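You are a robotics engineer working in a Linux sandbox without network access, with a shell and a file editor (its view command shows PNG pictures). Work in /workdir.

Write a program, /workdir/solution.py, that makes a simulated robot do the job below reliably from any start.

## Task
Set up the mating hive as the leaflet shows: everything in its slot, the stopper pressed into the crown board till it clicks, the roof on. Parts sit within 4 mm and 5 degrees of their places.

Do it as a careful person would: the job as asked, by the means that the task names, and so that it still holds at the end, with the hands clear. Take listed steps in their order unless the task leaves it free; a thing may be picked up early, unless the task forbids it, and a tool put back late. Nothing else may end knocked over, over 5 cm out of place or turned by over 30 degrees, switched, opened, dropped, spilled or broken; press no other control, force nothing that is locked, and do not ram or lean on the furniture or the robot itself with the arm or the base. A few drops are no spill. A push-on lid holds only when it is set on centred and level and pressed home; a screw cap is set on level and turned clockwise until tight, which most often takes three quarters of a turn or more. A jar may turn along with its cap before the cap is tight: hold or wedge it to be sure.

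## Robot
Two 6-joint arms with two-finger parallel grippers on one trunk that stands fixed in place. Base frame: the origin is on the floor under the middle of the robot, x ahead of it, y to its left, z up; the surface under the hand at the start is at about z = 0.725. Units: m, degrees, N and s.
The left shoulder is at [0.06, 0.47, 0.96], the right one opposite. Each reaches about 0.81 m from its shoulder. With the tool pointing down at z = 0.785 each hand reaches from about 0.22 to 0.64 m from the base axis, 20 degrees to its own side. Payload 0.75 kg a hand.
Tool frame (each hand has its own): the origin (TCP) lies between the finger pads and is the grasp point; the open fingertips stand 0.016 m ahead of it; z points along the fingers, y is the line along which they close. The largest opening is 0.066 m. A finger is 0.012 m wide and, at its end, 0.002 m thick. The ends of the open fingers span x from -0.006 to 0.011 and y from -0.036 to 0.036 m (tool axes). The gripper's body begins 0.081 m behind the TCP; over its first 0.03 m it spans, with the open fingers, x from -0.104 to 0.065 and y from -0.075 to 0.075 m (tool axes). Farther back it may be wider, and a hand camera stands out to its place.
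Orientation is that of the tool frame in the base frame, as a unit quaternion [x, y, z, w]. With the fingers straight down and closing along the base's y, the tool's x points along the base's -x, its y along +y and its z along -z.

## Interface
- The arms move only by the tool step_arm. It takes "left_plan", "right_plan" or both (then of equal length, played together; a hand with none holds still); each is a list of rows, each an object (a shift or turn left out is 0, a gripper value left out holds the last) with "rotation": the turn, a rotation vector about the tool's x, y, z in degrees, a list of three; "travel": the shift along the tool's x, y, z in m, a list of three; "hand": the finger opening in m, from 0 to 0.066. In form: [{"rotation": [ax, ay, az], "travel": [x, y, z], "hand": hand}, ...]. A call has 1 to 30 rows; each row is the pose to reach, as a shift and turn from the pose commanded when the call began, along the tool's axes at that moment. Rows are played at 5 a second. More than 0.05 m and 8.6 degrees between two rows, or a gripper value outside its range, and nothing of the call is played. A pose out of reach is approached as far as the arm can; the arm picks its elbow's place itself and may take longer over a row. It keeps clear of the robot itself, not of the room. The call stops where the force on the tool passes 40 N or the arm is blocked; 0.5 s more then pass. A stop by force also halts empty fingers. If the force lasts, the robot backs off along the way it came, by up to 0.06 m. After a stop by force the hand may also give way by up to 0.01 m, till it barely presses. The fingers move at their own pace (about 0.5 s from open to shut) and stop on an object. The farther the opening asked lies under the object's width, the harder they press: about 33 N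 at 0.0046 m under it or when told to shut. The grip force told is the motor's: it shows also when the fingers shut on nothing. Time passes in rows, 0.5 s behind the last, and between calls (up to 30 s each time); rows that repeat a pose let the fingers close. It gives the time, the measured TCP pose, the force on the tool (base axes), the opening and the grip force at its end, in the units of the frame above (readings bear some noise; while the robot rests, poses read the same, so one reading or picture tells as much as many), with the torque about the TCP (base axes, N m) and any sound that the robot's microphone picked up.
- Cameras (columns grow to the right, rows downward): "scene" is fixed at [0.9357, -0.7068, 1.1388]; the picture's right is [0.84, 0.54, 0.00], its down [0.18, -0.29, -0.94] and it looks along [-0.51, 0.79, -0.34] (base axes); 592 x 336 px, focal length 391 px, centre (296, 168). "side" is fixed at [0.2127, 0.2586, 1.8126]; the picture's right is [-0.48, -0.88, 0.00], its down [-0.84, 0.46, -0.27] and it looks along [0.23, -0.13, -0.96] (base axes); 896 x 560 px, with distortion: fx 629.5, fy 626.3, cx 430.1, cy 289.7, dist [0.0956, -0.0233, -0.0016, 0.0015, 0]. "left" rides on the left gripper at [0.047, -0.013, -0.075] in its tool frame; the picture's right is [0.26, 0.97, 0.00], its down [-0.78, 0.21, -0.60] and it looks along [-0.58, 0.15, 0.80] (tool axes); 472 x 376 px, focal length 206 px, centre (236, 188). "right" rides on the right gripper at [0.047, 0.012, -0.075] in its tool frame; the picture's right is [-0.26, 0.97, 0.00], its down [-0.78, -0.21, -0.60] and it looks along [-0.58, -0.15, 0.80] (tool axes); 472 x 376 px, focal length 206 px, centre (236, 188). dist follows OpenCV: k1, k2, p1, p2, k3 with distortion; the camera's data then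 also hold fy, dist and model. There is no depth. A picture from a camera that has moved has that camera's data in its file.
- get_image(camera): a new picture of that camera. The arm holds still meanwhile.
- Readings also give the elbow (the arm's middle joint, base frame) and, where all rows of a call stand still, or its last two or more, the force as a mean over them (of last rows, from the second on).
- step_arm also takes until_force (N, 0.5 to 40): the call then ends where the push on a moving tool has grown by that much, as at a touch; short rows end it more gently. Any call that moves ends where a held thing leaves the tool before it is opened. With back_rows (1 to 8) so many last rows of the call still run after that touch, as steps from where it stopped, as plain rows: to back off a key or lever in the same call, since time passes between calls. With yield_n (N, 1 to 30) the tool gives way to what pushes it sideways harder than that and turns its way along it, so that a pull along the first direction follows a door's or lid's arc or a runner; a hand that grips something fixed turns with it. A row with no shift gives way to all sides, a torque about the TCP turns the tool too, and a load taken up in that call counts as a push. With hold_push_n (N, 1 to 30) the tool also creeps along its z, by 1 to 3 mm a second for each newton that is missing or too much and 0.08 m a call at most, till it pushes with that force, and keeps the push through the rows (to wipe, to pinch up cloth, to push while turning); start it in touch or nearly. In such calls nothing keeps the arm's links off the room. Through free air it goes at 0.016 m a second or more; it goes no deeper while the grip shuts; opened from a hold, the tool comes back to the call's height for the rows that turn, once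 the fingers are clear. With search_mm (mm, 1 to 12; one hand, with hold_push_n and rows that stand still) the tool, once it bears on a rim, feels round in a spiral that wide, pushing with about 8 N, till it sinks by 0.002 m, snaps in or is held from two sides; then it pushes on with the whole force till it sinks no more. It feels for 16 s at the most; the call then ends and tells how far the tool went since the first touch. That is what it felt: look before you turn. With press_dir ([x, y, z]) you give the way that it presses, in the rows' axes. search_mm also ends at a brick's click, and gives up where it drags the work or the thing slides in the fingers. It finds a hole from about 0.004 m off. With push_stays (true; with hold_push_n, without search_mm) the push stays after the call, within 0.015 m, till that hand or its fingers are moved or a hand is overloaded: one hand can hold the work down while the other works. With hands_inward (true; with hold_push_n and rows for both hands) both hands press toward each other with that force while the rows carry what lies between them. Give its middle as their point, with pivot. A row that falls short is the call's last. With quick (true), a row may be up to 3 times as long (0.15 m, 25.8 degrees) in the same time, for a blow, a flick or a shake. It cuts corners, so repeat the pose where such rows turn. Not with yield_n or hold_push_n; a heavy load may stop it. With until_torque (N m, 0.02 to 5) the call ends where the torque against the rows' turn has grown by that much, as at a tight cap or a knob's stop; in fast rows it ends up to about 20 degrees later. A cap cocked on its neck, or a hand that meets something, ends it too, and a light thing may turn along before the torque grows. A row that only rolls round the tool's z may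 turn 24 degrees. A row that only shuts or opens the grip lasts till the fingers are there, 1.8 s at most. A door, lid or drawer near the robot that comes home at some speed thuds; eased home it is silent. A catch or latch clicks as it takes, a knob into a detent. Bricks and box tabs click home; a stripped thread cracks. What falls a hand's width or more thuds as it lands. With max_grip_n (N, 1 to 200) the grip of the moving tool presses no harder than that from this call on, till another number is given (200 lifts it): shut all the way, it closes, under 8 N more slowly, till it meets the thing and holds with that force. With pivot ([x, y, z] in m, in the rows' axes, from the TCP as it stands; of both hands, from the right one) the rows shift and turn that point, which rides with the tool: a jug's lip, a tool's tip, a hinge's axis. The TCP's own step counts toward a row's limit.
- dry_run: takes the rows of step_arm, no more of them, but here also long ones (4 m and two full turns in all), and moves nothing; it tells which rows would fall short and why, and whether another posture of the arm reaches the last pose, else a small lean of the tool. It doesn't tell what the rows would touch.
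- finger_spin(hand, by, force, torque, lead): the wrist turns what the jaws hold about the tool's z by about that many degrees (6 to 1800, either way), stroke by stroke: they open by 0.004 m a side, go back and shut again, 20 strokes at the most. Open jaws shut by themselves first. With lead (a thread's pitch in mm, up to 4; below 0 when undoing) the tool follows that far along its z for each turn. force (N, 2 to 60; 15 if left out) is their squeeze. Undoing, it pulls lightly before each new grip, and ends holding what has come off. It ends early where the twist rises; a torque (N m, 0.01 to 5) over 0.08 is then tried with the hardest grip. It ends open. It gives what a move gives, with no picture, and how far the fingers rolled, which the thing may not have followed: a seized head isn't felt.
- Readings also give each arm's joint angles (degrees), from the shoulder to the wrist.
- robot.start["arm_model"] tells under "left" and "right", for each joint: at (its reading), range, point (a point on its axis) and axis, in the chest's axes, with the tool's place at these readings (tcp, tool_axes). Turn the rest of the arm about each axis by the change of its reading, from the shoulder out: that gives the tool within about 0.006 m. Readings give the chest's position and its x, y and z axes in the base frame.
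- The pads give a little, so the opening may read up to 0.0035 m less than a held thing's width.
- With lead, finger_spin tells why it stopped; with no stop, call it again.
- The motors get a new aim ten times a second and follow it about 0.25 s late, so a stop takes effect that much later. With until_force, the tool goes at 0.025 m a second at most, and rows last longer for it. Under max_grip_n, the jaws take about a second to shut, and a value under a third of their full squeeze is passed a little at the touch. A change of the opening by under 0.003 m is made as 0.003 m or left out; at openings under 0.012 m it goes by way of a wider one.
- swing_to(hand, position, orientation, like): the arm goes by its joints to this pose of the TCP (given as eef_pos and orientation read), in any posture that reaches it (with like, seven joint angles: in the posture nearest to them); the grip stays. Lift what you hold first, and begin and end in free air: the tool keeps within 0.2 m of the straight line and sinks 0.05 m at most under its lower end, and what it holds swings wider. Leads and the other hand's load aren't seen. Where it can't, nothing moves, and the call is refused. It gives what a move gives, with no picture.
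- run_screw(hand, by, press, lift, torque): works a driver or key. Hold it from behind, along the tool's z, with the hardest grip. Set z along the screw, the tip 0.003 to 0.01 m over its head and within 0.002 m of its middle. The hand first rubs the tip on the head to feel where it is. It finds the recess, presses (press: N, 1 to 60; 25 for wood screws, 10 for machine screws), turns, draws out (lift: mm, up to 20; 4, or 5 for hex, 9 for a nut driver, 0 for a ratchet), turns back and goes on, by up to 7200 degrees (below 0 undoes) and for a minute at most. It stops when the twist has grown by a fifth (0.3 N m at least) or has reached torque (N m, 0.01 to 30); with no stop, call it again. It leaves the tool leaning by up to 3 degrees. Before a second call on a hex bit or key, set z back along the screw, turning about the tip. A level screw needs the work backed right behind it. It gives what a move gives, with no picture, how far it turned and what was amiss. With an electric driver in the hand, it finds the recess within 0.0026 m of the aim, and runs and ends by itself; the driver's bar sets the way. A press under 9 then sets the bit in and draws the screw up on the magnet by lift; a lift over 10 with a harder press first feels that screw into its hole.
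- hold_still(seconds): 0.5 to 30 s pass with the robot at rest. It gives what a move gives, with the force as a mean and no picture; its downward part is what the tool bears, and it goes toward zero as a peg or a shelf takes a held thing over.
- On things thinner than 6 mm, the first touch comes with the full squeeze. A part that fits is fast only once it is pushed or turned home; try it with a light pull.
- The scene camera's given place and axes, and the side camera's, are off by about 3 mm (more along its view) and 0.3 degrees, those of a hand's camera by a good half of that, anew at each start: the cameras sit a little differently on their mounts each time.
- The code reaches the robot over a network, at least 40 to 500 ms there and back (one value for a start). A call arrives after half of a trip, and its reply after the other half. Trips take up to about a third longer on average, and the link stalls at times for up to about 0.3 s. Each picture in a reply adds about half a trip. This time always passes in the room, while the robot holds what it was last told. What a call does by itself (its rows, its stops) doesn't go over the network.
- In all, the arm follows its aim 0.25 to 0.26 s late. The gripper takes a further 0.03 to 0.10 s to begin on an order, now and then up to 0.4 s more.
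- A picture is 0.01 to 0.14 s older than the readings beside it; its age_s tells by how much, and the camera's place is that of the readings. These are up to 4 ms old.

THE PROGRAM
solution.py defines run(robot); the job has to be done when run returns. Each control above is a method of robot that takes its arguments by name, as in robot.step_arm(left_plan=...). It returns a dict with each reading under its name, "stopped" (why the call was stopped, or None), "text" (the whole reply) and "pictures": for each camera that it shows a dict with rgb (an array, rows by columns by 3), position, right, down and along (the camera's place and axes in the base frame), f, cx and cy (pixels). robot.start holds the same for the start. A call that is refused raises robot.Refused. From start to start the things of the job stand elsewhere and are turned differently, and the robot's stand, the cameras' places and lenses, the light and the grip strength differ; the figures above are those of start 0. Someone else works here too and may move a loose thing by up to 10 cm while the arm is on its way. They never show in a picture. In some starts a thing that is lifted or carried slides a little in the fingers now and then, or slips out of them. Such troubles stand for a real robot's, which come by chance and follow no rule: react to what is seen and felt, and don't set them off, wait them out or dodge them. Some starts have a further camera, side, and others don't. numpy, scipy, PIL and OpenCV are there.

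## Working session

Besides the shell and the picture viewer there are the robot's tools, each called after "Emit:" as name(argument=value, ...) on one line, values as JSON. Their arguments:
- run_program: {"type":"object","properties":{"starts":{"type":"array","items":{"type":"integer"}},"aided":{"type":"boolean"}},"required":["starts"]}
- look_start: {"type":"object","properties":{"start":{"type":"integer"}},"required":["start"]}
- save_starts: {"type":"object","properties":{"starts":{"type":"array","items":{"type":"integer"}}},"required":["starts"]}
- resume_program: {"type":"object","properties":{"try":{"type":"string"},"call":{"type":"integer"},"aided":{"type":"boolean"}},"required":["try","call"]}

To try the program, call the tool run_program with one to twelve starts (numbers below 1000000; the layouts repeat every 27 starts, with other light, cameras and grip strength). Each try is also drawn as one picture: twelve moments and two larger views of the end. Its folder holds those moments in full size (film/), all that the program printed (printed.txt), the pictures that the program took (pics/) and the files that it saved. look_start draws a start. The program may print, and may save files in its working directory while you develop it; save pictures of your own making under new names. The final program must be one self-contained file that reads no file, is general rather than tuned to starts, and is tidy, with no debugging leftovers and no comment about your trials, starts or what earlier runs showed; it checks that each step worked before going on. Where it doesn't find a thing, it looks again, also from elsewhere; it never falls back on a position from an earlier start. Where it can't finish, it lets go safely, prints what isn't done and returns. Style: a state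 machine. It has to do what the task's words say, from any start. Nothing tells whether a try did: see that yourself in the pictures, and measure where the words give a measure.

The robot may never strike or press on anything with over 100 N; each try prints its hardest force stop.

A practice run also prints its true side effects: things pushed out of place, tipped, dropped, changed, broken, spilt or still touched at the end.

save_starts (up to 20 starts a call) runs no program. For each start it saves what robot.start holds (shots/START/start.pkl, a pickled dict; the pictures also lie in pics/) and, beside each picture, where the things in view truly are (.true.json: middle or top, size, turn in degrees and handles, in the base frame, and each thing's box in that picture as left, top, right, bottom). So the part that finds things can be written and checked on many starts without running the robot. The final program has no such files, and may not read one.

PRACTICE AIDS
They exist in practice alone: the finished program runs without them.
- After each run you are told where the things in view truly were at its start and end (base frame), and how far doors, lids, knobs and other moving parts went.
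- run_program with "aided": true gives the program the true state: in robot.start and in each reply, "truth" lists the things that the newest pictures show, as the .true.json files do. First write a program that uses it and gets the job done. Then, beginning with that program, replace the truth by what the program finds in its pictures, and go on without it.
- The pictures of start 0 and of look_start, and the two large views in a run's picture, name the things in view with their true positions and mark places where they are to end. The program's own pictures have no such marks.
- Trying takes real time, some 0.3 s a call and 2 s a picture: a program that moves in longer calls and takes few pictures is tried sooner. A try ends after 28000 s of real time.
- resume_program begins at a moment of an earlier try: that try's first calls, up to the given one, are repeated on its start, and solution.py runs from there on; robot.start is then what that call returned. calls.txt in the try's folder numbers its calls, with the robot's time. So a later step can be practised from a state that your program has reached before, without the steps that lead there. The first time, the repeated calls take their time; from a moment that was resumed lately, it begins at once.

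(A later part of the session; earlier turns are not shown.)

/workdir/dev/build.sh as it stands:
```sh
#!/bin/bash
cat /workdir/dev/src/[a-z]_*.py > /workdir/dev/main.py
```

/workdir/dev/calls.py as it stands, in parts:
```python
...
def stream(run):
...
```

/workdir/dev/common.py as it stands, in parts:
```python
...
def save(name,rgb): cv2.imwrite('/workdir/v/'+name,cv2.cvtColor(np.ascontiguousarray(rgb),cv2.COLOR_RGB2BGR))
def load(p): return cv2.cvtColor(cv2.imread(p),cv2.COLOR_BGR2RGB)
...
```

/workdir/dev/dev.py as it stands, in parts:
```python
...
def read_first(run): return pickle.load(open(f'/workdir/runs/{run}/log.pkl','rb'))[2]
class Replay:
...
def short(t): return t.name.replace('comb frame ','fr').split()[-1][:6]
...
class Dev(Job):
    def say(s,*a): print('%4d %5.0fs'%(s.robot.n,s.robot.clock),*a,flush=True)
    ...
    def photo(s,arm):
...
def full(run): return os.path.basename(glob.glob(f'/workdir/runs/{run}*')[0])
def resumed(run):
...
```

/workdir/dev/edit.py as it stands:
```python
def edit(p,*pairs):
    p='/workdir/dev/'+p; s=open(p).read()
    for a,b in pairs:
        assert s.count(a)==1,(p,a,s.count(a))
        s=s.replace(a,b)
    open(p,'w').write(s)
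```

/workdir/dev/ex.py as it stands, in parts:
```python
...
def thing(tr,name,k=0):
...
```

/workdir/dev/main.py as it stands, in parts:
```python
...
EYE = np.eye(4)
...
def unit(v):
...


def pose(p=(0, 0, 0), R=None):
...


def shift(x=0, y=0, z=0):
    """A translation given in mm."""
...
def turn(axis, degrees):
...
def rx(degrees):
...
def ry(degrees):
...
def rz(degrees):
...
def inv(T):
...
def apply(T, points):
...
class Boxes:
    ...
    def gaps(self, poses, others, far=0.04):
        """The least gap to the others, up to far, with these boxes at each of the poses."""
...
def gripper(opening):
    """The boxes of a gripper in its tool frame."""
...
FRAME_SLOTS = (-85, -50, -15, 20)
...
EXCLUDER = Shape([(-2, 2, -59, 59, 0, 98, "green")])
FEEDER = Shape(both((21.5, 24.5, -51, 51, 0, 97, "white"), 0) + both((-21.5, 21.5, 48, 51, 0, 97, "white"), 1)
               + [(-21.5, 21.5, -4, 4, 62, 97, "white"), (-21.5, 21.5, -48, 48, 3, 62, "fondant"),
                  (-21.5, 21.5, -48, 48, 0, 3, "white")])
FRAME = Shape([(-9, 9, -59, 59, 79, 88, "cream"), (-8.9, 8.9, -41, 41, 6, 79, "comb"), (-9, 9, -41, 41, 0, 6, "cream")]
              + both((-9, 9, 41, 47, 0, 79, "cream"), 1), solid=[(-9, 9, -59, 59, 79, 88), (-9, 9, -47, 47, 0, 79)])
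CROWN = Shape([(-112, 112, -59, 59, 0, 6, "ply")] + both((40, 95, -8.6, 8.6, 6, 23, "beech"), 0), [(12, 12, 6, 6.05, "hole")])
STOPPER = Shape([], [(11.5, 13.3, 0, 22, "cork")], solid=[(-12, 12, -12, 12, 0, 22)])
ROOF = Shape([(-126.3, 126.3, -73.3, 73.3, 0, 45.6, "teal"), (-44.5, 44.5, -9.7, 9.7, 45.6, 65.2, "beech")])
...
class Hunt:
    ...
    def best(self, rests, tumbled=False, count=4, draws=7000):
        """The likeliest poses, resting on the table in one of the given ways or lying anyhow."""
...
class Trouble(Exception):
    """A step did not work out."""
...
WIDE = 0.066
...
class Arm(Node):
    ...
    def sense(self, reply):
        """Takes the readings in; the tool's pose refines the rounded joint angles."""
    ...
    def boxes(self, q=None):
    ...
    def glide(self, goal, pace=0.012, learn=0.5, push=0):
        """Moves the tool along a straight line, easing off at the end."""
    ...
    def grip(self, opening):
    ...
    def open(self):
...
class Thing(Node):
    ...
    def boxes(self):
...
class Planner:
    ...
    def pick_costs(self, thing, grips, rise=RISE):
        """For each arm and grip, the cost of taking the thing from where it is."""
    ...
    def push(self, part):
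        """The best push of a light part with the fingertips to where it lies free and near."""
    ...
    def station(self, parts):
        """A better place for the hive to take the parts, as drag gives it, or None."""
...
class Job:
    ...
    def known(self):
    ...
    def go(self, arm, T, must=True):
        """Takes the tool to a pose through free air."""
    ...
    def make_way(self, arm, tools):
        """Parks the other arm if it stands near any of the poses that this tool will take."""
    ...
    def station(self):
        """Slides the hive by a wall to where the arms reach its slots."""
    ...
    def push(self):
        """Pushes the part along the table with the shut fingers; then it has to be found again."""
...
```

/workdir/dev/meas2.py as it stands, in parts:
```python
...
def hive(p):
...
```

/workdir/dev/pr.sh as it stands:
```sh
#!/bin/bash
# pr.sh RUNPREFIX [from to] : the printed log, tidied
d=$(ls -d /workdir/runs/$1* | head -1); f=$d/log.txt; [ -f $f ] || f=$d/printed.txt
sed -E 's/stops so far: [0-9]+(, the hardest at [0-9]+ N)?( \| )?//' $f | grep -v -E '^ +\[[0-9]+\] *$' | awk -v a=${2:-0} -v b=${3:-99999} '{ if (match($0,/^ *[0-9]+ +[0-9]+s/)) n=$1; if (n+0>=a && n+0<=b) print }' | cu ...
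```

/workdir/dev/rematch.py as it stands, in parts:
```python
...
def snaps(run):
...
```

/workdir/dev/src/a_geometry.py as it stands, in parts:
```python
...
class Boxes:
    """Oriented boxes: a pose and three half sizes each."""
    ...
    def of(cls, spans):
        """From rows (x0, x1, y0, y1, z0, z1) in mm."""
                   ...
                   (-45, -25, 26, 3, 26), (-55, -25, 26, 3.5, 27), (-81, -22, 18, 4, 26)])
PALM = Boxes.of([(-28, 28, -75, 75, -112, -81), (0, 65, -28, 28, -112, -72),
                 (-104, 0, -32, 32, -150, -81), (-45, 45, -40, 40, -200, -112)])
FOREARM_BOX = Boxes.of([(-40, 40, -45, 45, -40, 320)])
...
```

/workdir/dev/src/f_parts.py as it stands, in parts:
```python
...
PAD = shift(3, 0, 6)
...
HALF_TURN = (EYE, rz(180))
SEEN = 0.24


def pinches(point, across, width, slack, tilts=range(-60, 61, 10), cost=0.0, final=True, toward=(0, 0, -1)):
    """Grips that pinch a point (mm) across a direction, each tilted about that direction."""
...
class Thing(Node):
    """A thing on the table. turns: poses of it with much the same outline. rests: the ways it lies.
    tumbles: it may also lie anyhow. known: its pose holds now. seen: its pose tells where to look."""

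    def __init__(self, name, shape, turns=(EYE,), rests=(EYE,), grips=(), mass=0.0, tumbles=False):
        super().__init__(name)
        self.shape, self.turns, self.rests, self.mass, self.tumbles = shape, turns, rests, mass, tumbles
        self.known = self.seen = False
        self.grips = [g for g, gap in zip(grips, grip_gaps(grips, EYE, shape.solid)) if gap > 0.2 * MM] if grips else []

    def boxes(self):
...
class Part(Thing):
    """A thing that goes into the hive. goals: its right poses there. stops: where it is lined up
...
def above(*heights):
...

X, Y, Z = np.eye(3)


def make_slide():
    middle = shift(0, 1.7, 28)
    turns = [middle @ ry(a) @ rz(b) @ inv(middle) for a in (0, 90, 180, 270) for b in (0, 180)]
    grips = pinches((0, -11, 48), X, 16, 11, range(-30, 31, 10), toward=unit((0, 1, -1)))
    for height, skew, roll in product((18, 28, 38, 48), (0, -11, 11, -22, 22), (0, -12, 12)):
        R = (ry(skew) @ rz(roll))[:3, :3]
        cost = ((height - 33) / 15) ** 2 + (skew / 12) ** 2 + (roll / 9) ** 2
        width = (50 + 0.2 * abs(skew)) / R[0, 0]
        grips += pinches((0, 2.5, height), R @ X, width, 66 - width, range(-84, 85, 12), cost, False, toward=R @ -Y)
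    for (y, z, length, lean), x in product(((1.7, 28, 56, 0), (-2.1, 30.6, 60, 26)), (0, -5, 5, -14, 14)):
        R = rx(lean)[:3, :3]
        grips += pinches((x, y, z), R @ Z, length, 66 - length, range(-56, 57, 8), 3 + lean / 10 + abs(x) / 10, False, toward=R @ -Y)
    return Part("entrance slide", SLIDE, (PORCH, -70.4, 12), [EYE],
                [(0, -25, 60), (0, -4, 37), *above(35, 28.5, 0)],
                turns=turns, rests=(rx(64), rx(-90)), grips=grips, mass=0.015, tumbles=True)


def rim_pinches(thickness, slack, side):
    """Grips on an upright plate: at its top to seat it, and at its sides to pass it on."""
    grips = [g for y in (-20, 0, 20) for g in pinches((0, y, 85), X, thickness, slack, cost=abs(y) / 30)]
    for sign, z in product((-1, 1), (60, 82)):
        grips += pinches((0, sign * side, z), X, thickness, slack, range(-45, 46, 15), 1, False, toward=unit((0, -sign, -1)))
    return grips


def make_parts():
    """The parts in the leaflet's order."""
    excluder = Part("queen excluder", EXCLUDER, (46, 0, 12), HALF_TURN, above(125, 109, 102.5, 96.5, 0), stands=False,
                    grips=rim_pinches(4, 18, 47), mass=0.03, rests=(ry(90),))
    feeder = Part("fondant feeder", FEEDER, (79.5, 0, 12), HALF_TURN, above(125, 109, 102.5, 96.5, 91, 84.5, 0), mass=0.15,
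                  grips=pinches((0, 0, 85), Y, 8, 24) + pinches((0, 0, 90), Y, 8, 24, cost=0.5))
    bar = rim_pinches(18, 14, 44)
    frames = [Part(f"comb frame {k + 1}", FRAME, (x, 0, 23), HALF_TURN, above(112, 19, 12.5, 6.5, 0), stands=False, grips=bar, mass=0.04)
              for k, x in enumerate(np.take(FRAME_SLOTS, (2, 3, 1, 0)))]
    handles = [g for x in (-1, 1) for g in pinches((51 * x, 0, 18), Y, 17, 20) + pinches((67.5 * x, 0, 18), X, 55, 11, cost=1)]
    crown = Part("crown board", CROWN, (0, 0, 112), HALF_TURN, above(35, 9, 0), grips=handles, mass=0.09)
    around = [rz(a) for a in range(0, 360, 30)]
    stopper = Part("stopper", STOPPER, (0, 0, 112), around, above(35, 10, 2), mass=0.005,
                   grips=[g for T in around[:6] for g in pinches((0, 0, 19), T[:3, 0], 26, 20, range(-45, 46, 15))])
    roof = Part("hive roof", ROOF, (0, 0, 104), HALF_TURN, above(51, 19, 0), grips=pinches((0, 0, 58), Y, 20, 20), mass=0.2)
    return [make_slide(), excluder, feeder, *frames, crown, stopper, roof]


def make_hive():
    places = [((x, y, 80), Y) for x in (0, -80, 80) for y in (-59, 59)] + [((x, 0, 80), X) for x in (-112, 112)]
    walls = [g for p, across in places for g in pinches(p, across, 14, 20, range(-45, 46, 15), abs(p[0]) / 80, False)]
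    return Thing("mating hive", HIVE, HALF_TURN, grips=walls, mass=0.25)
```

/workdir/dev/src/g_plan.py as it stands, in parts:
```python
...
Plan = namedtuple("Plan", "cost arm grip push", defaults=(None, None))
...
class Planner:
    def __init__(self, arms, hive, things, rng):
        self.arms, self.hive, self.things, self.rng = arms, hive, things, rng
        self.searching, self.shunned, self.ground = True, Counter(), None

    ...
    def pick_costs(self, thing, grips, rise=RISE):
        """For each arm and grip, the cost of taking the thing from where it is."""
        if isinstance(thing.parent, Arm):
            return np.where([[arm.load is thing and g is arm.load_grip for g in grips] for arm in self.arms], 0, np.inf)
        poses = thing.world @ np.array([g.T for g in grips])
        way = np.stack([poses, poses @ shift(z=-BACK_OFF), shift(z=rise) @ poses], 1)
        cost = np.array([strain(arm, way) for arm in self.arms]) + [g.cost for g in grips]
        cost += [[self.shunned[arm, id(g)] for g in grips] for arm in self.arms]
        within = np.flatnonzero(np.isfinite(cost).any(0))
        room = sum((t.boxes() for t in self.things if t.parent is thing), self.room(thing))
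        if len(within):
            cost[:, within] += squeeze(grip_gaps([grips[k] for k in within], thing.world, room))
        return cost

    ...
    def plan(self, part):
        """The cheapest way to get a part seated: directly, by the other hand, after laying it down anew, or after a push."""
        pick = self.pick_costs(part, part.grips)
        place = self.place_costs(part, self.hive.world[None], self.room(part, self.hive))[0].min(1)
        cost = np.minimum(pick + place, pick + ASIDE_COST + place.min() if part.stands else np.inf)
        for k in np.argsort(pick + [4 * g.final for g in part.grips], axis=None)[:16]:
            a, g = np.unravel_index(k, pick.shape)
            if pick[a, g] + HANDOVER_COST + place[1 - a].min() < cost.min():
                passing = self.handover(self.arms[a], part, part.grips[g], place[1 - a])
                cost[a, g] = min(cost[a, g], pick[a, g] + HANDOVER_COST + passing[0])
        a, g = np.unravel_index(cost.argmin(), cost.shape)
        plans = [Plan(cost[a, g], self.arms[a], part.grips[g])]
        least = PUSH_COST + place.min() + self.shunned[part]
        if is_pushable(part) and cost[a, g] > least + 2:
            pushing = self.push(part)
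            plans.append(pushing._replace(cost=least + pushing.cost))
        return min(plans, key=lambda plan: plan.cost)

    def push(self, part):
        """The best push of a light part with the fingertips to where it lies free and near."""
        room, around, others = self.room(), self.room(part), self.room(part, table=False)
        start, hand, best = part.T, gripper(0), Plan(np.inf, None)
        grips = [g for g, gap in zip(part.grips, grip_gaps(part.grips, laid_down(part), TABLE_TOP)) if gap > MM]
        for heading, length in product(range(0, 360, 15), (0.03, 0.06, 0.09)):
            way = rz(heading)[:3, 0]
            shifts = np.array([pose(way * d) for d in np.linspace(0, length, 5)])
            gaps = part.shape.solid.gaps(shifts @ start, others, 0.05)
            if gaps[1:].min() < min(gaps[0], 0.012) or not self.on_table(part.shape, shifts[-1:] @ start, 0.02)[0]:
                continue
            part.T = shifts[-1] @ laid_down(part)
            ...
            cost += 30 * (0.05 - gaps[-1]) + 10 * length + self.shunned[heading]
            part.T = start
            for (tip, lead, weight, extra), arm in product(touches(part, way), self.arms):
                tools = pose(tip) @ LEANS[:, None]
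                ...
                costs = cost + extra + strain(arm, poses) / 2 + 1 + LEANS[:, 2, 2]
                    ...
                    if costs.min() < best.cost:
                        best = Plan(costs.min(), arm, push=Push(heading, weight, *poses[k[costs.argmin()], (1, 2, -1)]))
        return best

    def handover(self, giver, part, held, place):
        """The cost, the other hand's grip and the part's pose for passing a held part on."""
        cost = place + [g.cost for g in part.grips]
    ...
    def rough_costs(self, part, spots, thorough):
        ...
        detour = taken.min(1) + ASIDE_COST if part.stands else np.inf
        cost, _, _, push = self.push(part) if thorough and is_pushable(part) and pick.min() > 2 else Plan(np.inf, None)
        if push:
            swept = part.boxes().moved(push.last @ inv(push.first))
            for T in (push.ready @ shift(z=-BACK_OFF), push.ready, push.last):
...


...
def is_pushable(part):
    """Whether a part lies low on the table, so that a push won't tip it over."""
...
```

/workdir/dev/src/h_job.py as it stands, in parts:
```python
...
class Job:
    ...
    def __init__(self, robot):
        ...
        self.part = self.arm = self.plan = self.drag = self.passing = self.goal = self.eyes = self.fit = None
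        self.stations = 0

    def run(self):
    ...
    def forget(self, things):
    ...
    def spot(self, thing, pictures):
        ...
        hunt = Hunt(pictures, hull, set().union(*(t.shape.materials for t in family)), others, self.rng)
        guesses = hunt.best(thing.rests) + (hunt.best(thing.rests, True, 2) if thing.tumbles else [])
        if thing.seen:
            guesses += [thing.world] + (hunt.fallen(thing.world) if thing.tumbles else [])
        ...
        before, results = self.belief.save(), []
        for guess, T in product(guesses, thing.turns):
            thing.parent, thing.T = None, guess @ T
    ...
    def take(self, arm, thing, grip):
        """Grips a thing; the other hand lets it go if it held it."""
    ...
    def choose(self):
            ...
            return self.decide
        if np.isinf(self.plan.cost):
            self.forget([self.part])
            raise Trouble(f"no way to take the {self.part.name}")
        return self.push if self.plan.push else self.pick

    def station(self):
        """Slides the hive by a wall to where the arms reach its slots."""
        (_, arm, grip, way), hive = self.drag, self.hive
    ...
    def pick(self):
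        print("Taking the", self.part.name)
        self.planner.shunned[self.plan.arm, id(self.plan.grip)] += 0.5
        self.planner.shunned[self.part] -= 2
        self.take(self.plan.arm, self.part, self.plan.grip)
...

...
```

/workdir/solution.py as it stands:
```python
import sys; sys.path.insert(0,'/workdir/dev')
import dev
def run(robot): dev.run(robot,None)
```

```bash
cd /workdir/dev; cat > r2.py <<'E'
from calls import *
run=full(sys.argv[1]); L=[pickle.load(f) for f in [open(f'/workdir/runs/{run}/snaps.pkl','rb')] for _ in range(int(sys.argv[2]))]
job=Dev(Replay.__new__(Replay)) if 0 else None
class R: start=read_first(run); n=0; clock=0; truth={}
job=Dev(R()); want=list(map(int,sys.argv[3:])); n=-1; ims=[]
for name,a,r in stream(run):
    if isinstance(r,str): continue
    n+=1
    if name=='get_image': last=r['pictures'][a['camera']]['rgb']
    if n in want:
        job.load([d for d in L if d['n']<=n][-1]); arm=job.arms[1]; arm.sense(r); ims.append(last)
        print(n,'tcp',arm.T[:3,3].round(3),'x',arm.T[:3,0],'F',arm.force,'M',r['right_moment'],[(short(t),round(gripper(arm.width).gaps(arm.T,t.boxes())[0]*1000)) for t in job.known() if gripper(arm.width).gaps(arm.T,t.boxes())[0]<.04],[(u['centre'],u['tilt']) for u in r['truth'] if 'entrance' in u['name']])
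    if n>max(want): break
from common import save
save('r2_%s.png'%sys.argv[1][-2:],np.hstack(ims[::len(ims)//3+1]))
E
python3 r2.py 030_start10 60 84 85 86 97 98 99 122 153;  python3 r2.py 030_start11 50 77 78 79 89 90 101
```

```text
84 tcp [ 0.48 -0.07  0.76] x [-1.   -0.05  0.02] F [-3.1 -1.8  8.7] M [-0.55, -0.08, -0.03] [('hive', 6), ('holder', 21), ('slide', 5), ('fr1', 7), ('fr2', 35)] [([0.483, -0.069, 0.73], 64)]
85 tcp [ 0.48 -0.07  0.76] x [-1.   -0.05  0.01] F [0.4 0.2 9.4] M [-0.83, -0.18, -0.07] [('hive', 5), ('holder', 21), ('slide', 3), ('fr1', 7), ('fr2', 36)] [([0.483, -0.069, 0.73], 64)]
86 tcp [ 0.48 -0.07  0.76] x [-1.   -0.05  0.01] F [-3.6 -3.4 11.7] M [-0.85, -0.31, 0.02] [('hive', 6), ('holder', 21), ('slide', 5), ('fr1', 7), ('fr2', 35)] [([0.483, -0.069, 0.73], 64)]
97 tcp [ 0.48 -0.07  0.76] x [ 1.    0.04 -0.02] F [-5.4 -5.3  2.4] M [-0.22, 0.05, -0.03] [('hive', 4), ('holder', 20), ('feeder', 17), ('slide', 4), ('fr1', 7), ('fr2', 38)] [([0.483, -0.069, 0.73], 64)]
98 tcp [ 0.48 -0.07  0.76] x [ 1.    0.05 -0.02] F [-6.6 -5.2  6.3] M [-0.26, -0.26, -0.08] [('hive', 4), ('holder', 20), ('feeder', 18), ('slide', 4), ('fr1', 7), ('fr2', 38)] [([0.483, -0.069, 0.73], 64)]
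99 tcp [ 0.48 -0.07  0.76] x [ 1.    0.04 -0.02] F [ 2.6  3.6 14.2] M [-1.22, -0.14, -0.04] [('hive', 4), ('holder', 22), ('feeder', 17), ('slide', 2), ('fr1', 7), ('fr2', 39)] [([0.483, -0.069, 0.73], 64)]
122 tcp [ 0.49 -0.07  0.75] x [-0.99  0.13  0.02] F [8.  6.9 1. ] M [-0.31, 0.01, -0.07] [('hive', 0), ('holder', 18), ('slide', 6), ('fr1', 7), ('fr2', 39)] [([0.483, -0.069, 0.73], 64)]
153 tcp [ 0.47 -0.07  0.75] x [-1.    0.09  0.02] F [ 3.6  3.5 11.3] M [-0.94, -0.06, -0.05] [('hive', 1), ('holder', 15), ('feeder', 35), ('slide', 6), ('fr1', 6), ('fr2', 35)] [([0.46, -0.075, 0.73], 64)]
77 tcp [ 0.45 -0.39  0.76] x [ 0.63 -0.76 -0.17] F [-7.2 -0.5 10. ] M [0.36, -0.88, 0.1] [('holder', 13), ('feeder', 12), ('slide', 2), ('exclud', 2), ('fr4', 22)] [([0.447, -0.392, 0.73], 64)]
78 tcp [ 0.45 -0.39  0.75] x [ 0.63 -0.75 -0.17] F [-5.7 -0.1 12.9] M [0.48, -0.83, 0.13] [('holder', 11), ('feeder', 13), ('slide', 0), ('exclud', 1), ('fr4', 21)] [([0.447, -0.392, 0.73], 64)]
79 tcp [ 0.45 -0.39  0.75] x [ 0.63 -0.76 -0.17] F [-2.4  1.1 15.7] M [0.56, -0.9, 0.16] [('holder', 12), ('feeder', 13), ('slide', 0), ('exclud', 1), ('fr4', 21)] [([0.448, -0.392, 0.73], 64)]
89 tcp [ 0.45 -0.39  0.75] x [ 0.62 -0.76 -0.17] F [-3.2  0.8 10. ] M [0.46, -0.69, 0.1] [('holder', 12), ('feeder', 14), ('slide', 2), ('exclud', 4), ('fr4', 22)] [([0.448, -0.392, 0.73], 64)]
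90 tcp [ 0.45 -0.39  0.75] x [ 0.62 -0.77 -0.17] F [ 1.4  0.4 14.1] M [0.65, -0.77, 0.08] [('holder', 12), ('feeder', 13), ('slide', 3), ('exclud', 4), ('fr4', 22)] [([0.448, -0.392, 0.73], 64)]
101 tcp [ 0.45 -0.4   0.76] x [ 0.61 -0.79  0.04] F [-5.9 -1.1  7.2] M [0.41, -0.58, 0.08] [('holder', 10), ('feeder', 6), ('slide', 4), ('exclud', 3), ('fr4', 17)] [([0.448, -0.392, 0.73], 64)]
```

View /workdir/v/r2_10.png

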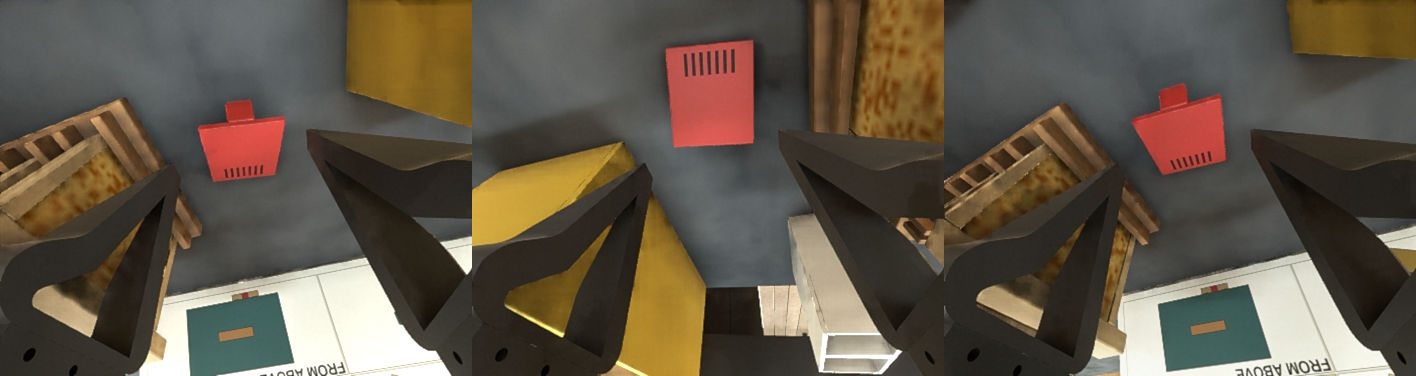

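```bash
cd /workdir/dev; cat s2.py; ls ../runs/030_start5/st; cat > /tmp/e.py <<'E'
import sys; sys.path.insert(0,'/workdir/dev')
from edit import edit
edit('src/a_geometry.py',("PALM = Boxes.of([(-28, 28, -75, 75, -112, -81), (0, 65, -28, 28, -112, -72),\n                 (-104, 0, -32, 32, -150, -81),","PALM = Boxes.of([(-29, 29, -77, 77, -112, -74), (0, 66, -29, 29, -112, -69),\n                 (-105, 0, -33, 33, -150, -77),"))
E
python3 /tmp/e.py; ./build.sh; python3 s2.py 030_start5 52
```

```text
from dev import *
from world import topmap
from common import save, sheet
name=full(sys.argv[1]); r=Replay(name); job=Dev(r); job.load(f'/workdir/runs/{name}/st/{int(sys.argv[2]):04d}.pkl')
P=job.planner; p=job.slide; t0=time.time()
pl=P.plan(p); print(pl.cost,pl.arm and pl.arm.name,pl.push and pl.push[:2],time.time()-t0)
d=P.station(job.parts); print(d and d[0],time.time()-t0); ex=[]
if d: ex=[job.hive.boxes()]; job.hive.T=d[3][-1]
pl=P.plan(p); print(pl.cost,pl.arm and pl.arm.name,pl.push and pl.push[:2])
if pl.push: ex+=[gripper(0).moved(pl.push.first)]; print(joints_for(pl.arm.shoulder,pl.push.first))
save('s2.png',topmap(P,ex,600))
0030.pkl
0052.pkl
0056.pkl
0060.pkl
0064.pkl
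0068.pkl
0072.pkl
0076.pkl
0080.pkl
0084.pkl
0088.pkl
0092.pkl
0096.pkl
0100.pkl
0104.pkl
0108.pkl
0112.pkl
inf left None 2.2443323135375977
1.68 12.654022693634033
23.81166014666678 right (135, 5)
[ 40.36  66.91  45.03 -13.7   29.22 -10.02]
```

View /workdir/v/s2.png

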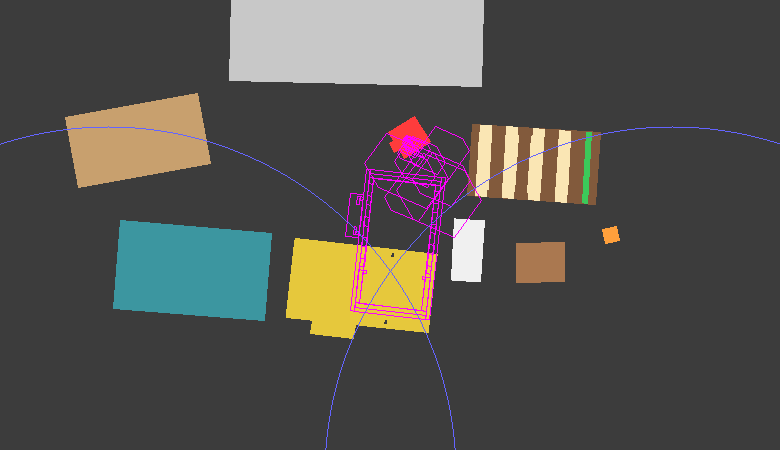

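```bash
cd /workdir/dev; cat > s6.py <<'E'
from dev import *
import main
if len(sys.argv)>3: main.PALM=Boxes.of([(-28, 28, -75, 75, -112, -81), (0, 65, -28, 28, -112, -72),(-104, 0, -32, 32, -150, -81), (-45, 45, -40, 40, -200, -112)])
name=full(sys.argv[1]); r=Replay(name); job=Dev(r); job.load(f'/workdir/runs/{name}/st/{int(sys.argv[2]):04d}.pkl')
P=job.planner; p=job.slide; print('stations',job.stations)
job.hive.known=False; pk=P.pick_costs(p,p.grips); print('free pick',np.sort(pk,1)[:,:4]); print('push',P.push(p)[:1]); job.hive.known=True
eff=P.effort; dr=P.drag
def effort(*a): c=eff(*a); print('effort %.1f'%c,job.hive.T[:2,3],end='; '); return c
P.effort=effort
d=P.station(job.parts); print(d and d[0])
E
python3 s6.py 030_start5 52 old; python3 s6.py 030_start5 30 old;  python3 s6.py 030_start5 30
```

```text
stations 1
free pick [[inf inf inf inf]
 [inf inf inf inf]]
push (np.float64(4.054965952455362),)
effort 74.1 [ 0.44 -0.01]; None
stations 0
free pick [[inf inf inf inf]
 [inf inf inf inf]]
push (np.float64(4.031399598291072),)
effort 100.2 [0.51 0.04]; effort 72.9 [0.42 0.01]; effort 72.8 [ 0.41 -0.02]; effort 73.1 [ 0.45 -0.01]; 1.32
stations 0
free pick [[inf inf inf inf]
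 [inf inf inf inf]]
push (np.float64(4.407692723613274),)
effort 100.2 [0.51 0.04]; effort 41.5 [0.37 0.05]; 0.76
```

```bash
cd /workdir/dev; grep -l "left the tool" ../runs/*/printed.txt ../runs/*/log.txt 2>/dev/null | tr '\n' ' '; echo; python3 calls.py 028_start2 455 463 crown;  python3 calls.py 030_start11 125 130 entrance
```

```text
../runs/023_start20/printed.txt ../runs/023_start6/printed.txt ../runs/025_start6/printed.txt ../runs/028_start2/log.txt ../runs/030_start11/log.txt 
455 1014.5 step_ l 3 [0 0 0] [0 0 0] 0.0 -> [0.4965, 0.4275, 0.7495] F [-2.7, 0.3, 1.7] w 0.0173 32.5 [('crown bo', [0.493, 0.477, 0.737], 94.0, 0)] 
456 1016.8 step_ l 7 [  1.  -7. -34.] [ 2.  0. -0.]  -> [0.4971, 0.4268, 0.7696] F [1.7, -1.0, -5.1] w 0.0173 32.8 [('crown bo', [0.494, 0.476, 0.756], 94.0, 0)] 
457 1018.9 step_ l 6 [ -1.  -0. -20.] [-0. -0.  0.]  -> [0.4959, 0.4282, 0.7887] F [0.8, 0.3, -3.7] w 0.0173 33.1 [('crown bo', [0.492, 0.477, 0.776], 94.0, 0)] 
458 pic left [('crown bo', [0.493, 0.477, 0.776], 94.0, 0)]
459 1025.0 step_ r 19 [-215.  340.  134.] [-41. -23. -32.]  -> [0.455, -0.0056, 0.975] F [-2.7, -2.6, 0.5] w 0.0658 0.1 [('crown bo', [0.494, 0.477, 0.777], 94.0, 0)] 
460 1027.8 step_ l 21 [  97.   -9. -143.] [-1.  0. 72.]  -> [0.5034, 0.4292, 0.9427] F [0.6, -0.4, 0.5] w 0.0 25.4 [('crown bo', [0.515, 0.44, 0.736], 96.0, 0)] stopped in row 7 (left hand): the held thing left the tool; 
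461 1029.8 step_ l 3 [0 0 0] [0 0 0] 0.066 -> [0.5035, 0.4295, 0.9428] F [-0.8, 0.1, -0.5] w 0.0658 0.0 [('crown bo', [0.515, 0.44, 0.736], 96.0, 0)] 
462 1031.0 swing l 1 [0 0 0] [0 0 0]  -> [0.5043, 0.4296, 0.943] F [2.3, -0.2, -0.1] w 0.0658 0.0 [('crown bo', [0.515, 0.44, 0.736], 96.0, 0)] 
463 1033.5 step_ l 8 [-60. -17.  20.] [-7. 11.  3.]  -> [0.5167, 0.4889, 0.9287] F [-4.6, 0.4, -0.2] w 0.0658 0.1 [('crown bo', [0.515, 0.44, 0.736], 96.0, 0)] 
125 340.7 step_ r 6 [ 1.  0. 19.] [-0. -0. -0.]  -> [0.4436, -0.3995, 0.7512] F [1.5, 0.2, 2.2] w 0.0658 0.1 [('entrance', [0.452, -0.398, 0.73], -78.0, 64)] 
126 342.2 step_ r 3 [0 0 0] [0 0 0] 0.0 -> [0.4436, -0.4, 0.7503] F [2.5, 0.5, 7.4] w 0.0512 33.1 [('entrance', [0.452, -0.398, 0.73], -78.0, 64)] 
127 344.3 step_ r 7 [  3.  -3. -30.] [-0. -1.  0.]  -> [0.4429, -0.4004, 0.7701] F [3.8, 0.5, -3.0] w 0.0512 32.8 [('entrance', [0.452, -0.399, 0.75], -78.0, 64)] 
128 346.7 step_ r 14 [  23.  -12. -120.] [ 0. -1.  0.]  -> [0.4427, -0.3999, 0.8635] F [1.4, 0.6, -1.4] w 0.0 18.2 [('entrance', [0.513, -0.421, 0.736], -156.0, 90)] stopped in row 9 (right hand): the held thing left the tool;
129 348.5 step_ r 3 [0 0 0] [0 0 0] 0.066 -> [0.4428, -0.4, 0.8635] F [0.9, -0.6, 0.7] w 0.0658 0.1 [('entrance', [0.513, -0.421, 0.736], -156.0, 90)] 
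130 349.4 swing r 1 [0 0 0] [0 0 0]  -> [0.4437, -0.3998, 0.8631] F [3.9, 1.5, -0.4] w 0.0658 0.1 [('entrance', [0.513, -0.421, 0.736], -156.0, 90)] 
```

```bash
cd /workdir/dev; for r in 023_start20 023_start6 025_start6; do echo == $r; ./pr.sh $r 0 9999 140 | grep -B6 -A1 "^ *\[.*left the tool" | grep -E "take|Taking|left the|width|Passing|off"; done
```

```text
== 023_start20
Taking the comb frame 2
 453   872s take right comb frame 2 tilt 10 q [33. 47. 62.  5. 79. 33.] w 18.0
 463   889s    width 17.3
   [465] stopped in row 6 (right hand): the held thing left the tool; the commanded pose is now the measured one
Trouble: the right arm was stopped: stopped in row 6 (right hand): the held thing left the tool; the commanded pose is now the measured one
== 023_start6
 559  1222s    width 48.8
Laying it where it is easier to take
   [564] stopped in row 19 (right hand): the held thing left the tool; the commanded pose is now the measured one
Trouble: the right arm was stopped: stopped in row 19 (right hand): the held thing left the tool; the commanded pose is now the measured one
1901  4070s    width 48.8
Laying it where it is easier to take
   [1906] stopped in row 18 (right hand): the held thing left the tool; the commanded pose is now the measured one
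Trouble: the right arm was stopped: stopped in row 18 (right hand): the held thing left the tool; the commanded pose is now the measured one
3263  7037s    width 48.8
Laying it where it is easier to take
   [3268] stopped in row 6 (right hand): the held thing left the tool; the commanded pose is now the measured one
Trouble: the right arm was stopped: stopped in row 6 (right hand): the held thing left the tool; the commanded pose is now the measured one
== 025_start6
 370   662s match rl fr2 0.46/186 hive 0.59/659 | off [ 0.5 -1.2 18.2] [-0.3 -0.1 -0.1]  0.4s fr2[11. -1. -1.] y-0 t0/1 hive[12. -1.  0.] y-
 374   666s match rl fr2 0.38/209 hive 0.59/644 | off [-0.1 -0.5 12.6] [-0.3 -0.  -0.1]  0.4s fr2[11. -1. -0.] y-0 t0/0 hive[12. -1.  0.] y-
 379   672s match rl fr2 0.38/200 hive 0.60/650 | off [-1.5  1.2  5.1] [ 0.1  0.3 -0.1]  0.3s fr2[12. -0.  0.] y-0 t0/0 hive[12. -1.  0.] y-
   [382] stopped in row 4 (right hand): the held thing left the tool; the commanded pose is now the measured one
Trouble: the right arm was stopped: stopped in row 4 (right hand): the held thing left the tool; the commanded pose is now the measured one
```

```bash
cd /workdir/dev; python3 - <<'E'
from calls import *
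for run,n0,n1 in (('023_start20',463,467),('025_start6',379,384)):
    R=resumed(full(run)); n=(R[1] if R else 0)-1; prev=None
    for name,a,r in stream(run):
        if isinstance(r,str): continue
        n+=1
        if n>n1: break
        if n>=n0 and name!='get_image':
            print(run,n,r['right_eef_pos'],r['right_width'],r['right_ft_force'],[(u['centre'],u['tilt']) for u in r['truth'] if 'comb' in u['name'] and np.hypot(*(np.array(u['centre'])-r['right_eef_pos'])[:2])<.03], 'thud' in r['text'])
E
```

```text
023_start20 463 [0.4839, -0.1801, 0.8288] 0.0173 [3.7, 2.0, 0.3] [([0.48, -0.178, 0.781], 0)] False
023_start20 464 [0.4849, -0.1804, 0.85] 0.0173 [1.2, 0.4, -2.7] [([0.48, -0.179, 0.802], 0)] False
023_start20 465 [0.4841, -0.1804, 0.8695] 0.0 [-0.1, -0.3, -2.6] [] False
023_start20 466 [0.4838, -0.1806, 0.8699] 0.0 [-2.3, -1.0, -0.2] [] False
023_start20 467 [0.4838, -0.1805, 0.87] 0.0 [-2.3, -1.2, -0.8] [] False
025_start6 380 [0.3066, 0.0116, 0.853] 0.0169 [-3.1, -6.3, 0.1] [([0.322, -0.002, 0.793], 0), ([0.303, 0.026, 0.799], 0)] False
025_start6 381 [0.3074, 0.0116, 0.8535] 0.0169 [1.6, 3.5, -1.7] [([0.322, -0.002, 0.793], 0), ([0.304, 0.026, 0.8], 0)] False
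025_start6 382 [0.3066, 0.0124, 0.8537] 0.0 [0.7, 0.9, 1.3] [([0.322, -0.002, 0.793], 0), ([0.303, 0.027, 0.793], 0)] False
025_start6 383 [0.3065, 0.0125, 0.8535] 0.0 [1.3, 2.0, 0.5] [([0.322, -0.002, 0.793], 0), ([0.303, 0.027, 0.793], 0)] False
025_start6 384 [0.306, 0.0131, 0.8692] 0.0 [1.2, 1.0, -2.8] [([0.322, -0.002, 0.793], 0), ([0.303, 0.027, 0.793], 0)] False
```

```bash
cd /workdir/dev; python3 - <<'E'
from calls import *
for run,ns in (('023_start20',(464,465,467,470,475,480)),):
    R=resumed(full(run)); n=(R[1] if R else 0)-1
    for name,a,r in stream(run):
        if isinstance(r,str): continue
        n+=1
        if n>max(ns): break
        if n in ns: print(n,[(u['centre'],u['yaw'],u['tilt']) for u in r['truth'] if 'comb' in u['name'] or 'excl' in u['name']])
E
./pr.sh 023_start20 465 520 150 | grep -E "spot|Trouble|Taking|Not" | head; ls ../runs/023_start20 ../runs/023_start20/film
```

```text
464 [([0.403, 0.137, 0.793], -86.0, 0), ([0.48, -0.179, 0.802], -92.0, 0), ([0.478, -0.222, 0.781], -92.0, 0), ([0.476, -0.266, 0.781], -92.0, 0), ([0.407, 0.077, 0.786], -86.0, 0)]
465 [([0.403, 0.137, 0.793], -86.0, 0), ([0.484, -0.141, 0.76], 86.0, 90), ([0.478, -0.222, 0.781], -92.0, 0), ([0.476, -0.266, 0.781], -92.0, 0), ([0.407, 0.077, 0.786], -86.0, 0)]
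467 [([0.403, 0.137, 0.793], -86.0, 0), ([0.484, -0.141, 0.76], 86.0, 90), ([0.478, -0.222, 0.781], -92.0, 0), ([0.476, -0.266, 0.781], -92.0, 0), ([0.407, 0.077, 0.786], -86.0, 0)]
470 [([0.403, 0.137, 0.793], -86.0, 0), ([0.484, -0.141, 0.76], 86.0, 90), ([0.478, -0.222, 0.781], -92.0, 0), ([0.476, -0.266, 0.781], -92.0, 0), ([0.407, 0.077, 0.786], -86.0, 0)]
475 [([0.403, 0.137, 0.793], -86.0, 0), ([0.484, -0.141, 0.76], 86.0, 90), ([0.478, -0.222, 0.781], -92.0, 0), ([0.476, -0.266, 0.781], -92.0, 0), ([0.407, 0.077, 0.786], -86.0, 0)]
480 [([0.403, 0.137, 0.793], -86.0, 0), ([0.484, -0.141, 0.76], 86.0, 90), ([0.478, -0.222, 0.781], -92.0, 0), ([0.476, -0.266, 0.781], -92.0, 0), ([0.407, 0.077, 0.786], -86.0, 0)]
 476   913s spot comb frame 2 2 True 0.33/457 [ 0.49 -0.19  0.81] 0.9s fr2[11. 35. 32.] y-1 t3/0
Taking the comb frame 2
Trouble: not where it was: comb frame 2
 485   939s spot comb frame 2 2 False  [ 0.49 -0.19  0.81] 1.0s 
 487   946s spot comb frame 2 3 False  [ 0.49 -0.19  0.81] 1.4s 
 489   952s spot comb frame 2 4 False  [ 0.49 -0.19  0.81] 1.6s 
 497   973s spot mating hive 1 True 0.67/364 [0.39 0.12 0.78] 1.3s hive[2. 3. 0.] y-0 t0/0
 507  1001s spot comb frame 2 8 True 0.83/368 [ 0.49 -0.14  0.76] 2.1s fr2[ 2. -0.  0.] y+23 t89/90
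Trouble: no way to take the comb frame 2
../runs/023_start20:
calls.txt
film
film.png
log.pkl
ov
pics
printed.txt
snaps.pkl
solution.py
st

../runs/023_start20/film:
00_0s.png
01_38s.png
02_103s.png
03_133s.png
04_193s.png
05_239s.png
06_331s.png
07_408s.png
08_570s.png
09_706s.png
10_919s.png
11_1001s.png
```

```bash
cd /workdir/dev; cat > /tmp/e.py <<'E'
import sys; sys.path.insert(0,'/workdir/dev')
from edit import edit
s=open('src/f_parts.py').read()
a=s.index('def rim_pinches'); b=s.index('def make_hive')
s=s[:a]+'''def rim_pinches(thickness, slack, side):
    """Grips on the faces of a plate: at its top to seat it, and all round to pass it on."""
    grips = [g for y in (-20, 0, 20) for g in pinches((0, y, 85), X, thickness, slack, cost=abs(y) / 30)]
    for sign, (y, z, rise) in product((-1, 1), ((side, 82, -1), (side, 60, -1), (side, 40, 0), (side - 10, 12, 1), (10, 12, 9))):
        grips += pinches((0, sign * y, z), X, thickness, slack, FAN, 1 + (z < 50), False, toward=unit((0, -sign, rise)))
    return grips


def make_excluder():
    grips = rim_pinches(4, 18, 47)
    for face, y, z in product((-1, 1), (-1, 1), (-1, 1)):
        grips += pinches((9 * face, 45 * y, 49 + 35 * z), (0, y, -z), 48, 18, (0,), 6, False, toward=-face * X)
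    return Part("queen excluder", EXCLUDER, (46, 0, 12), HALF_TURN, above(125, 109, 102.5, 96.5, 0), stands=False,
                grips=grips, mass=0.03, rests=(ry(90),), turns=turns_about(EXCLUDER, EYE, rx(90)))


def make_feeder():
    grips = pinches((0, 0, 85), Y, 8, 24) + pinches((0, 0, 90), Y, 8, 24, cost=0.5)
    for y, z in ((-1, 0), (1, 0), (0, -1)):
        grips += pinches((0, 30 * y, 48 + 30 * z), X, 49, 17, FAN, 2, False, toward=(0, -y, -z))
    return Part("fondant feeder", FEEDER, (79.5, 0, 12), HALF_TURN, above(125, 109, 102.5, 96.5, 91, 84.5, 0), grips=grips,
                mass=0.15, rests=(EYE, ry(90), rx(90)), turns=turns_about(FEEDER, *map(rx, QUARTERS)))


def make_frames():
    grips = rim_pinches(18, 14, 44)
    for face, end, (x, y) in product((-1, 1), (-1, 1), ((4, 57.5), (6.5, 57))):
        grips += pinches((x * face, y * end, 83.5), Z, 9, 16, range(-48, 49, 12), x / 2, False, toward=-face * X)
    return [Part(f"comb frame {k + 1}", FRAME, (x, 0, 23), HALF_TURN, above(112, 19, 12.5, 6.5, 0), stands=False, grips=grips,
                 mass=0.04, rests=(EYE, ry(90)), turns=turns_about(FRAME, *map(rx, QUARTERS)))
            for k, x in enumerate(np.take(FRAME_SLOTS, (2, 3, 1, 0)))]


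def make_crown():
    grips = [g for x in (-1, 1) for g in pinches((51 * x, 0, 18), Y, 17, 20) + pinches((67.5 * x, 0, 18), X, 55, 11, cost=1)]
    for x, y in ((-1, 0), (1, 0), (0, -1), (0, 1)):
        grips += pinches((105 * x, 45 * y + 35 * x, 3), Z, 6, 18, FAN, 3, False, toward=(-x, -y, 0))
    return Part("crown board", CROWN, (0, 0, 112), HALF_TURN, above(35, 9, 0), grips=grips, mass=0.09)


def make_stopper():
    around, grips = [rz(a) for a in range(0, 360, 30)], []
    for T in around[:6]:
        grips += pinches((0, 0, 19), T[:3, 0], 26, 20, FAN)
        grips += pinches((0, 0, 5), T[:3, 0], 24, 22, range(-90, 91, 30), 2, False, toward=Z)
    return Part("stopper", STOPPER, (0, 0, 112), around, above(35, 10, 2), grips=grips, mass=0.005,
                rests=(EYE, rx(85.3), rx(180)), turns=turns_about(STOPPER, EYE, rx(180)))


def make_parts():
    """The parts in the leaflet's order."""
    roof = Part("hive roof", ROOF, (0, 0, 104), HALF_TURN, above(51, 19, 0), grips=pinches((0, 0, 58), Y, 20, 20), mass=0.2)
    return [make_slide(), make_excluder(), make_feeder(), *make_frames(), make_crown(), make_stopper(), roof]


'''+s[b:]
open('src/f_parts.py','w').write(s)
edit('src/f_parts.py',
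("""    middle = shift(0, 1.7, 28)
    turns = [middle @ ry(a) @ rz(b) @ inv(middle) for a in (0, 90, 180, 270) for b in (0, 180)]
""","""    middle = shift(0, 1.7, 28)
    turns = [middle @ ry(a) @ rz(b) @ inv(middle) for a in QUARTERS for b in (0, 180)]
"""),
("""X, Y, Z = np.eye(3)

""","""def turns_about(shape, *turns):
    return [pose(shape.middle) @ T @ pose(-shape.middle) for T in turns]

"""),
("SEEN = 0.24\n","SEEN = 0.24\nQUARTERS, FAN = (0, 90, 180, 270), range(-45, 46, 15)\nX, Y, Z = np.eye(3)\n"),
("pinches(p, across, 14, 20, range(-45, 46, 15), abs","pinches(p, across, 14, 20, FAN, abs"),
("""    \"\"\"A thing on the table. turns: poses of it with much the same outline. rests: the ways it lies.
    tumbles: it may also lie anyhow. known: its pose holds now. seen: its pose tells where to look.\"\"\"""",
"""    \"\"\"A thing on the table. turns: poses of it with much the same outline. rests: the ways it lies, the usual one first.
    tumbles: it may have fallen, and lie anyhow. known: its pose holds now. seen: its pose tells where to look.\"\"\""""))
edit('src/h_job.py',
("""        guesses = hunt.best(thing.rests) + (hunt.best(thing.rests, True, 2) if thing.tumbles else [])
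""","""        guesses = hunt.best(thing.rests) + hunt.best(thing.rests, True, 2) if thing.tumbles else hunt.best(thing.rests[:1])
"""),
("        for guess, T in product(guesses, thing.turns):","        for guess, T in product(guesses, thing.turns if thing.tumbles or thing not in self.parts else [EYE]):"),
("""        self.planner.shunned[self.plan.arm, id(self.plan.grip)] += 0.5
""","""        self.planner.tried.append(self.part.world @ self.plan.grip.T)
"""),
("""        if np.isinf(self.plan.cost):
            self.forget([self.part])
""","""        if np.isinf(self.plan.cost):
            self.forget([self.part])
            self.refusals[self.part] += 1
            if self.part is self.slide and self.refusals[self.part] == 4:
                print("The entrance slide has to wait till there is room")
                self.parts.insert(self.parts.index(self.crown) - 1, self.parts.pop(0))
"""),
("        self.stations = 0\n","        self.stations, self.refusals = 0, Counter()\n"))
edit('src/g_plan.py',
("self.searching, self.shunned, self.ground = True, Counter(), None","self.searching, self.shunned, self.tried, self.ground = True, Counter(), [], None"),
("""        cost += [[self.shunned[arm, id(g)] for g in grips] for arm in self.arms]
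""","""        for tool in self.tried:
            apart = inv(tool) @ poses
            cost += 1.5 * (apart[:, 1, 1] * apart[:, 2, 2]) ** 30 * (np.linalg.norm(apart[:, :3, 3], axis=1) < 0.025)
"""),
("            pushing = self.push(part)\n","            pushing = self.pushes(part)[0]\n"),
('''    def push(self, part):
        """The best push of a light part with the fingertips to where it lies free and near."""''','''    def pushes(self, part):
        """Plans, the best first, for pushing a light part with the fingertips to where it is easier to take."""'''),
("start, hand, best = part.T, gripper(0), Plan(np.inf, None)","start, hand, plans = part.T, gripper(0), [Plan(np.inf, None)]"),
("            part.T = start\n","            part.T, best = start, Plan(plans[0].cost + 4, None)\n"),
("""*poses[k[costs.argmin()], (1, 2, -1)]))
        return best
""","""*poses[k[costs.argmin()], (1, 2, -1)]))
            if best.push:
                plans = sorted(plans + [best], key=lambda plan: plan.cost)
        return plans
"""),
("""        cost, _, _, push = self.push(part) if thorough and is_pushable(part) and pick.min() > 2 else Plan(np.inf, None)
        if push:
""","""        for cost, _, _, push in self.pushes(part)[:-1][:20] if thorough and is_pushable(part) and pick.min() > 2 else ():
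"""))
E
python3 /tmp/e.py; ./build.sh; python3 - <<'E'
import time; t=time.time()
from world import *
ps=make_parts(); print([(p.name,len(p.grips),sum(g.final for g in p.grips)) for p in ps],time.time()-t)
f=ps[3]; print([( (g.T@PAD)[:3,3]*1000).round(1) for g in f.grips if g.width<.01][:8], len([g for g in f.grips if g.width<.01]))
print(len([g for g in ps[1].grips if g.width>.01]))
for p in ps[2],ps[8]:
    for R in p.rests:
        print(p.name,np.sort(apply(R,p.shape.hull)[:,2])[:8]*1000)
E
python3 s6.py 030_start5 30
```

```text
[('entrance slide', 1869, 7), ('queen excluder', 232, 76), ('fondant feeder', 64, 22), ('comb frame 1', 270, 78), ('comb frame 2', 270, 78), ('comb frame 3', 270, 78), ('comb frame 4', 270, 78), ('crown board', 142, 94), ('stopper', 168, 84), ('hive roof', 20, 20)] 1.4099116325378418
[array([ -4. , -57.5,  83.5]), array([ -4. , -57.5,  83.5]), array([ -4. , -57.5,  83.5]), array([ -4. , -57.5,  83.5]), array([ -4. , -57.5,  83.5]), array([ -4. , -57.5,  83.5]), array([ -6.5, -57. ,  83.5]), array([ -6.5, -57. ,  83.5])] 52
16
fondant feeder [ 0.  0.  0.  0. 97. 97. 97. 97.]
fondant feeder [-24.5 -24.5 -24.5 -24.5  24.5  24.5  24.5  24.5]
fondant feeder [-51. -51. -51. -51.  51.  51.  51.  51.]
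stopper [0. 0. 0. 0. 0. 0. 0. 0.]
stopper [-11.29 -11.29 -11.25 -11.25  -8.78  -8.35  -7.37  -6.72]
stopper [-22. -22. -22. -22. -22. -22. -22. -22.]
stations 0
free pick [[inf inf inf inf]
 [inf inf inf inf]]Traceback (most recent call last):
  File "/workdir/dev/s6.py", line 6, in <module>
    job.hive.known=False; pk=P.pick_costs(p,p.grips); print('free pick',np.sort(pk,1)[:,:4]); print('push',P.push(p)[:1]); job.hive.known=True
                                                                                                           ^^^^^^
AttributeError: 'Planner' object has no attribute 'push'. Did you mean: 'pushes'?
```

```bash
cd /workdir/dev; sed -i 's/P.push(p)\[:1\]/[round(x.cost,1) for x in P.pushes(p)]/' s6.py; python3 s6.py 030_start5 30; cat > drop.py <<'E'
"""Practice: lets the held part fall at a chosen place, then lets the job recover it."""
import dev
from dev import *
def make(where,tilt=35,axis=(0,1,0),spin=0,times=1):
    class X(Dev):
        drops=0; first=None
        def choose(s):
            if s.first and s.first.placed: return None
            return super().choose()
        def seat(s):
            arm,part=s.arm,s.part; s.first=s.first or part
            if s.drops>=times: return super().seat()
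            s.drops+=1; W=part.world
            at=where(s) if callable(where) else np.array(where)
            R=rz(spin)@pose(R=W[:3,:3])@turn(axis,tilt); R[:3,3]=at-apply(R,part.shape.middle)
            s.make_way(arm,[R@inv(part.T)]); s.go(arm,R@inv(part.T)); arm.grip(WIDE); s.photo(arm); arm.glide(shift(z=40)@arm.T); arm.grip(0); part.T=inv(arm.T)@R
            s.say('DROPPED',[(u['centre'],u['yaw'],u['tilt']) for u in s.robot.truth if part.name.startswith(u['name']) and np.linalg.norm(u['centre']-at)<.2])
            raise Trouble('dropped')
    dev.Dev=X
E
cat > dt.sh <<'E'
#!/bin/bash
# dt.sh RUN CALL 'make args'
echo "import sys; sys.path.insert(0,'/workdir/dev')
import dev, drop
from dev import *
drop.make($3)
def run(robot): dev.run(robot,('$1',$2))" > /workdir/solution.py
E
chmod +x dt.sh; ./dt.sh 028_start7 192 '(0.47,-0.42,0.84),35'
```

```text
stations 0
free pick [[inf inf inf inf]
 [inf inf inf inf]]
push [np.float64(4.4), np.float64(4.4), np.float64(4.7), np.float64(4.7), np.float64(5.2), np.float64(5.4), np.float64(6.9), np.float64(7.0), np.float64(7.2), np.float64(7.3), np.float64(7.9), np.float64(10.4), inf]
effort 100.2 [0.51 0.04]; effort 35.8 [0.38 0.04]; 0.76
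```

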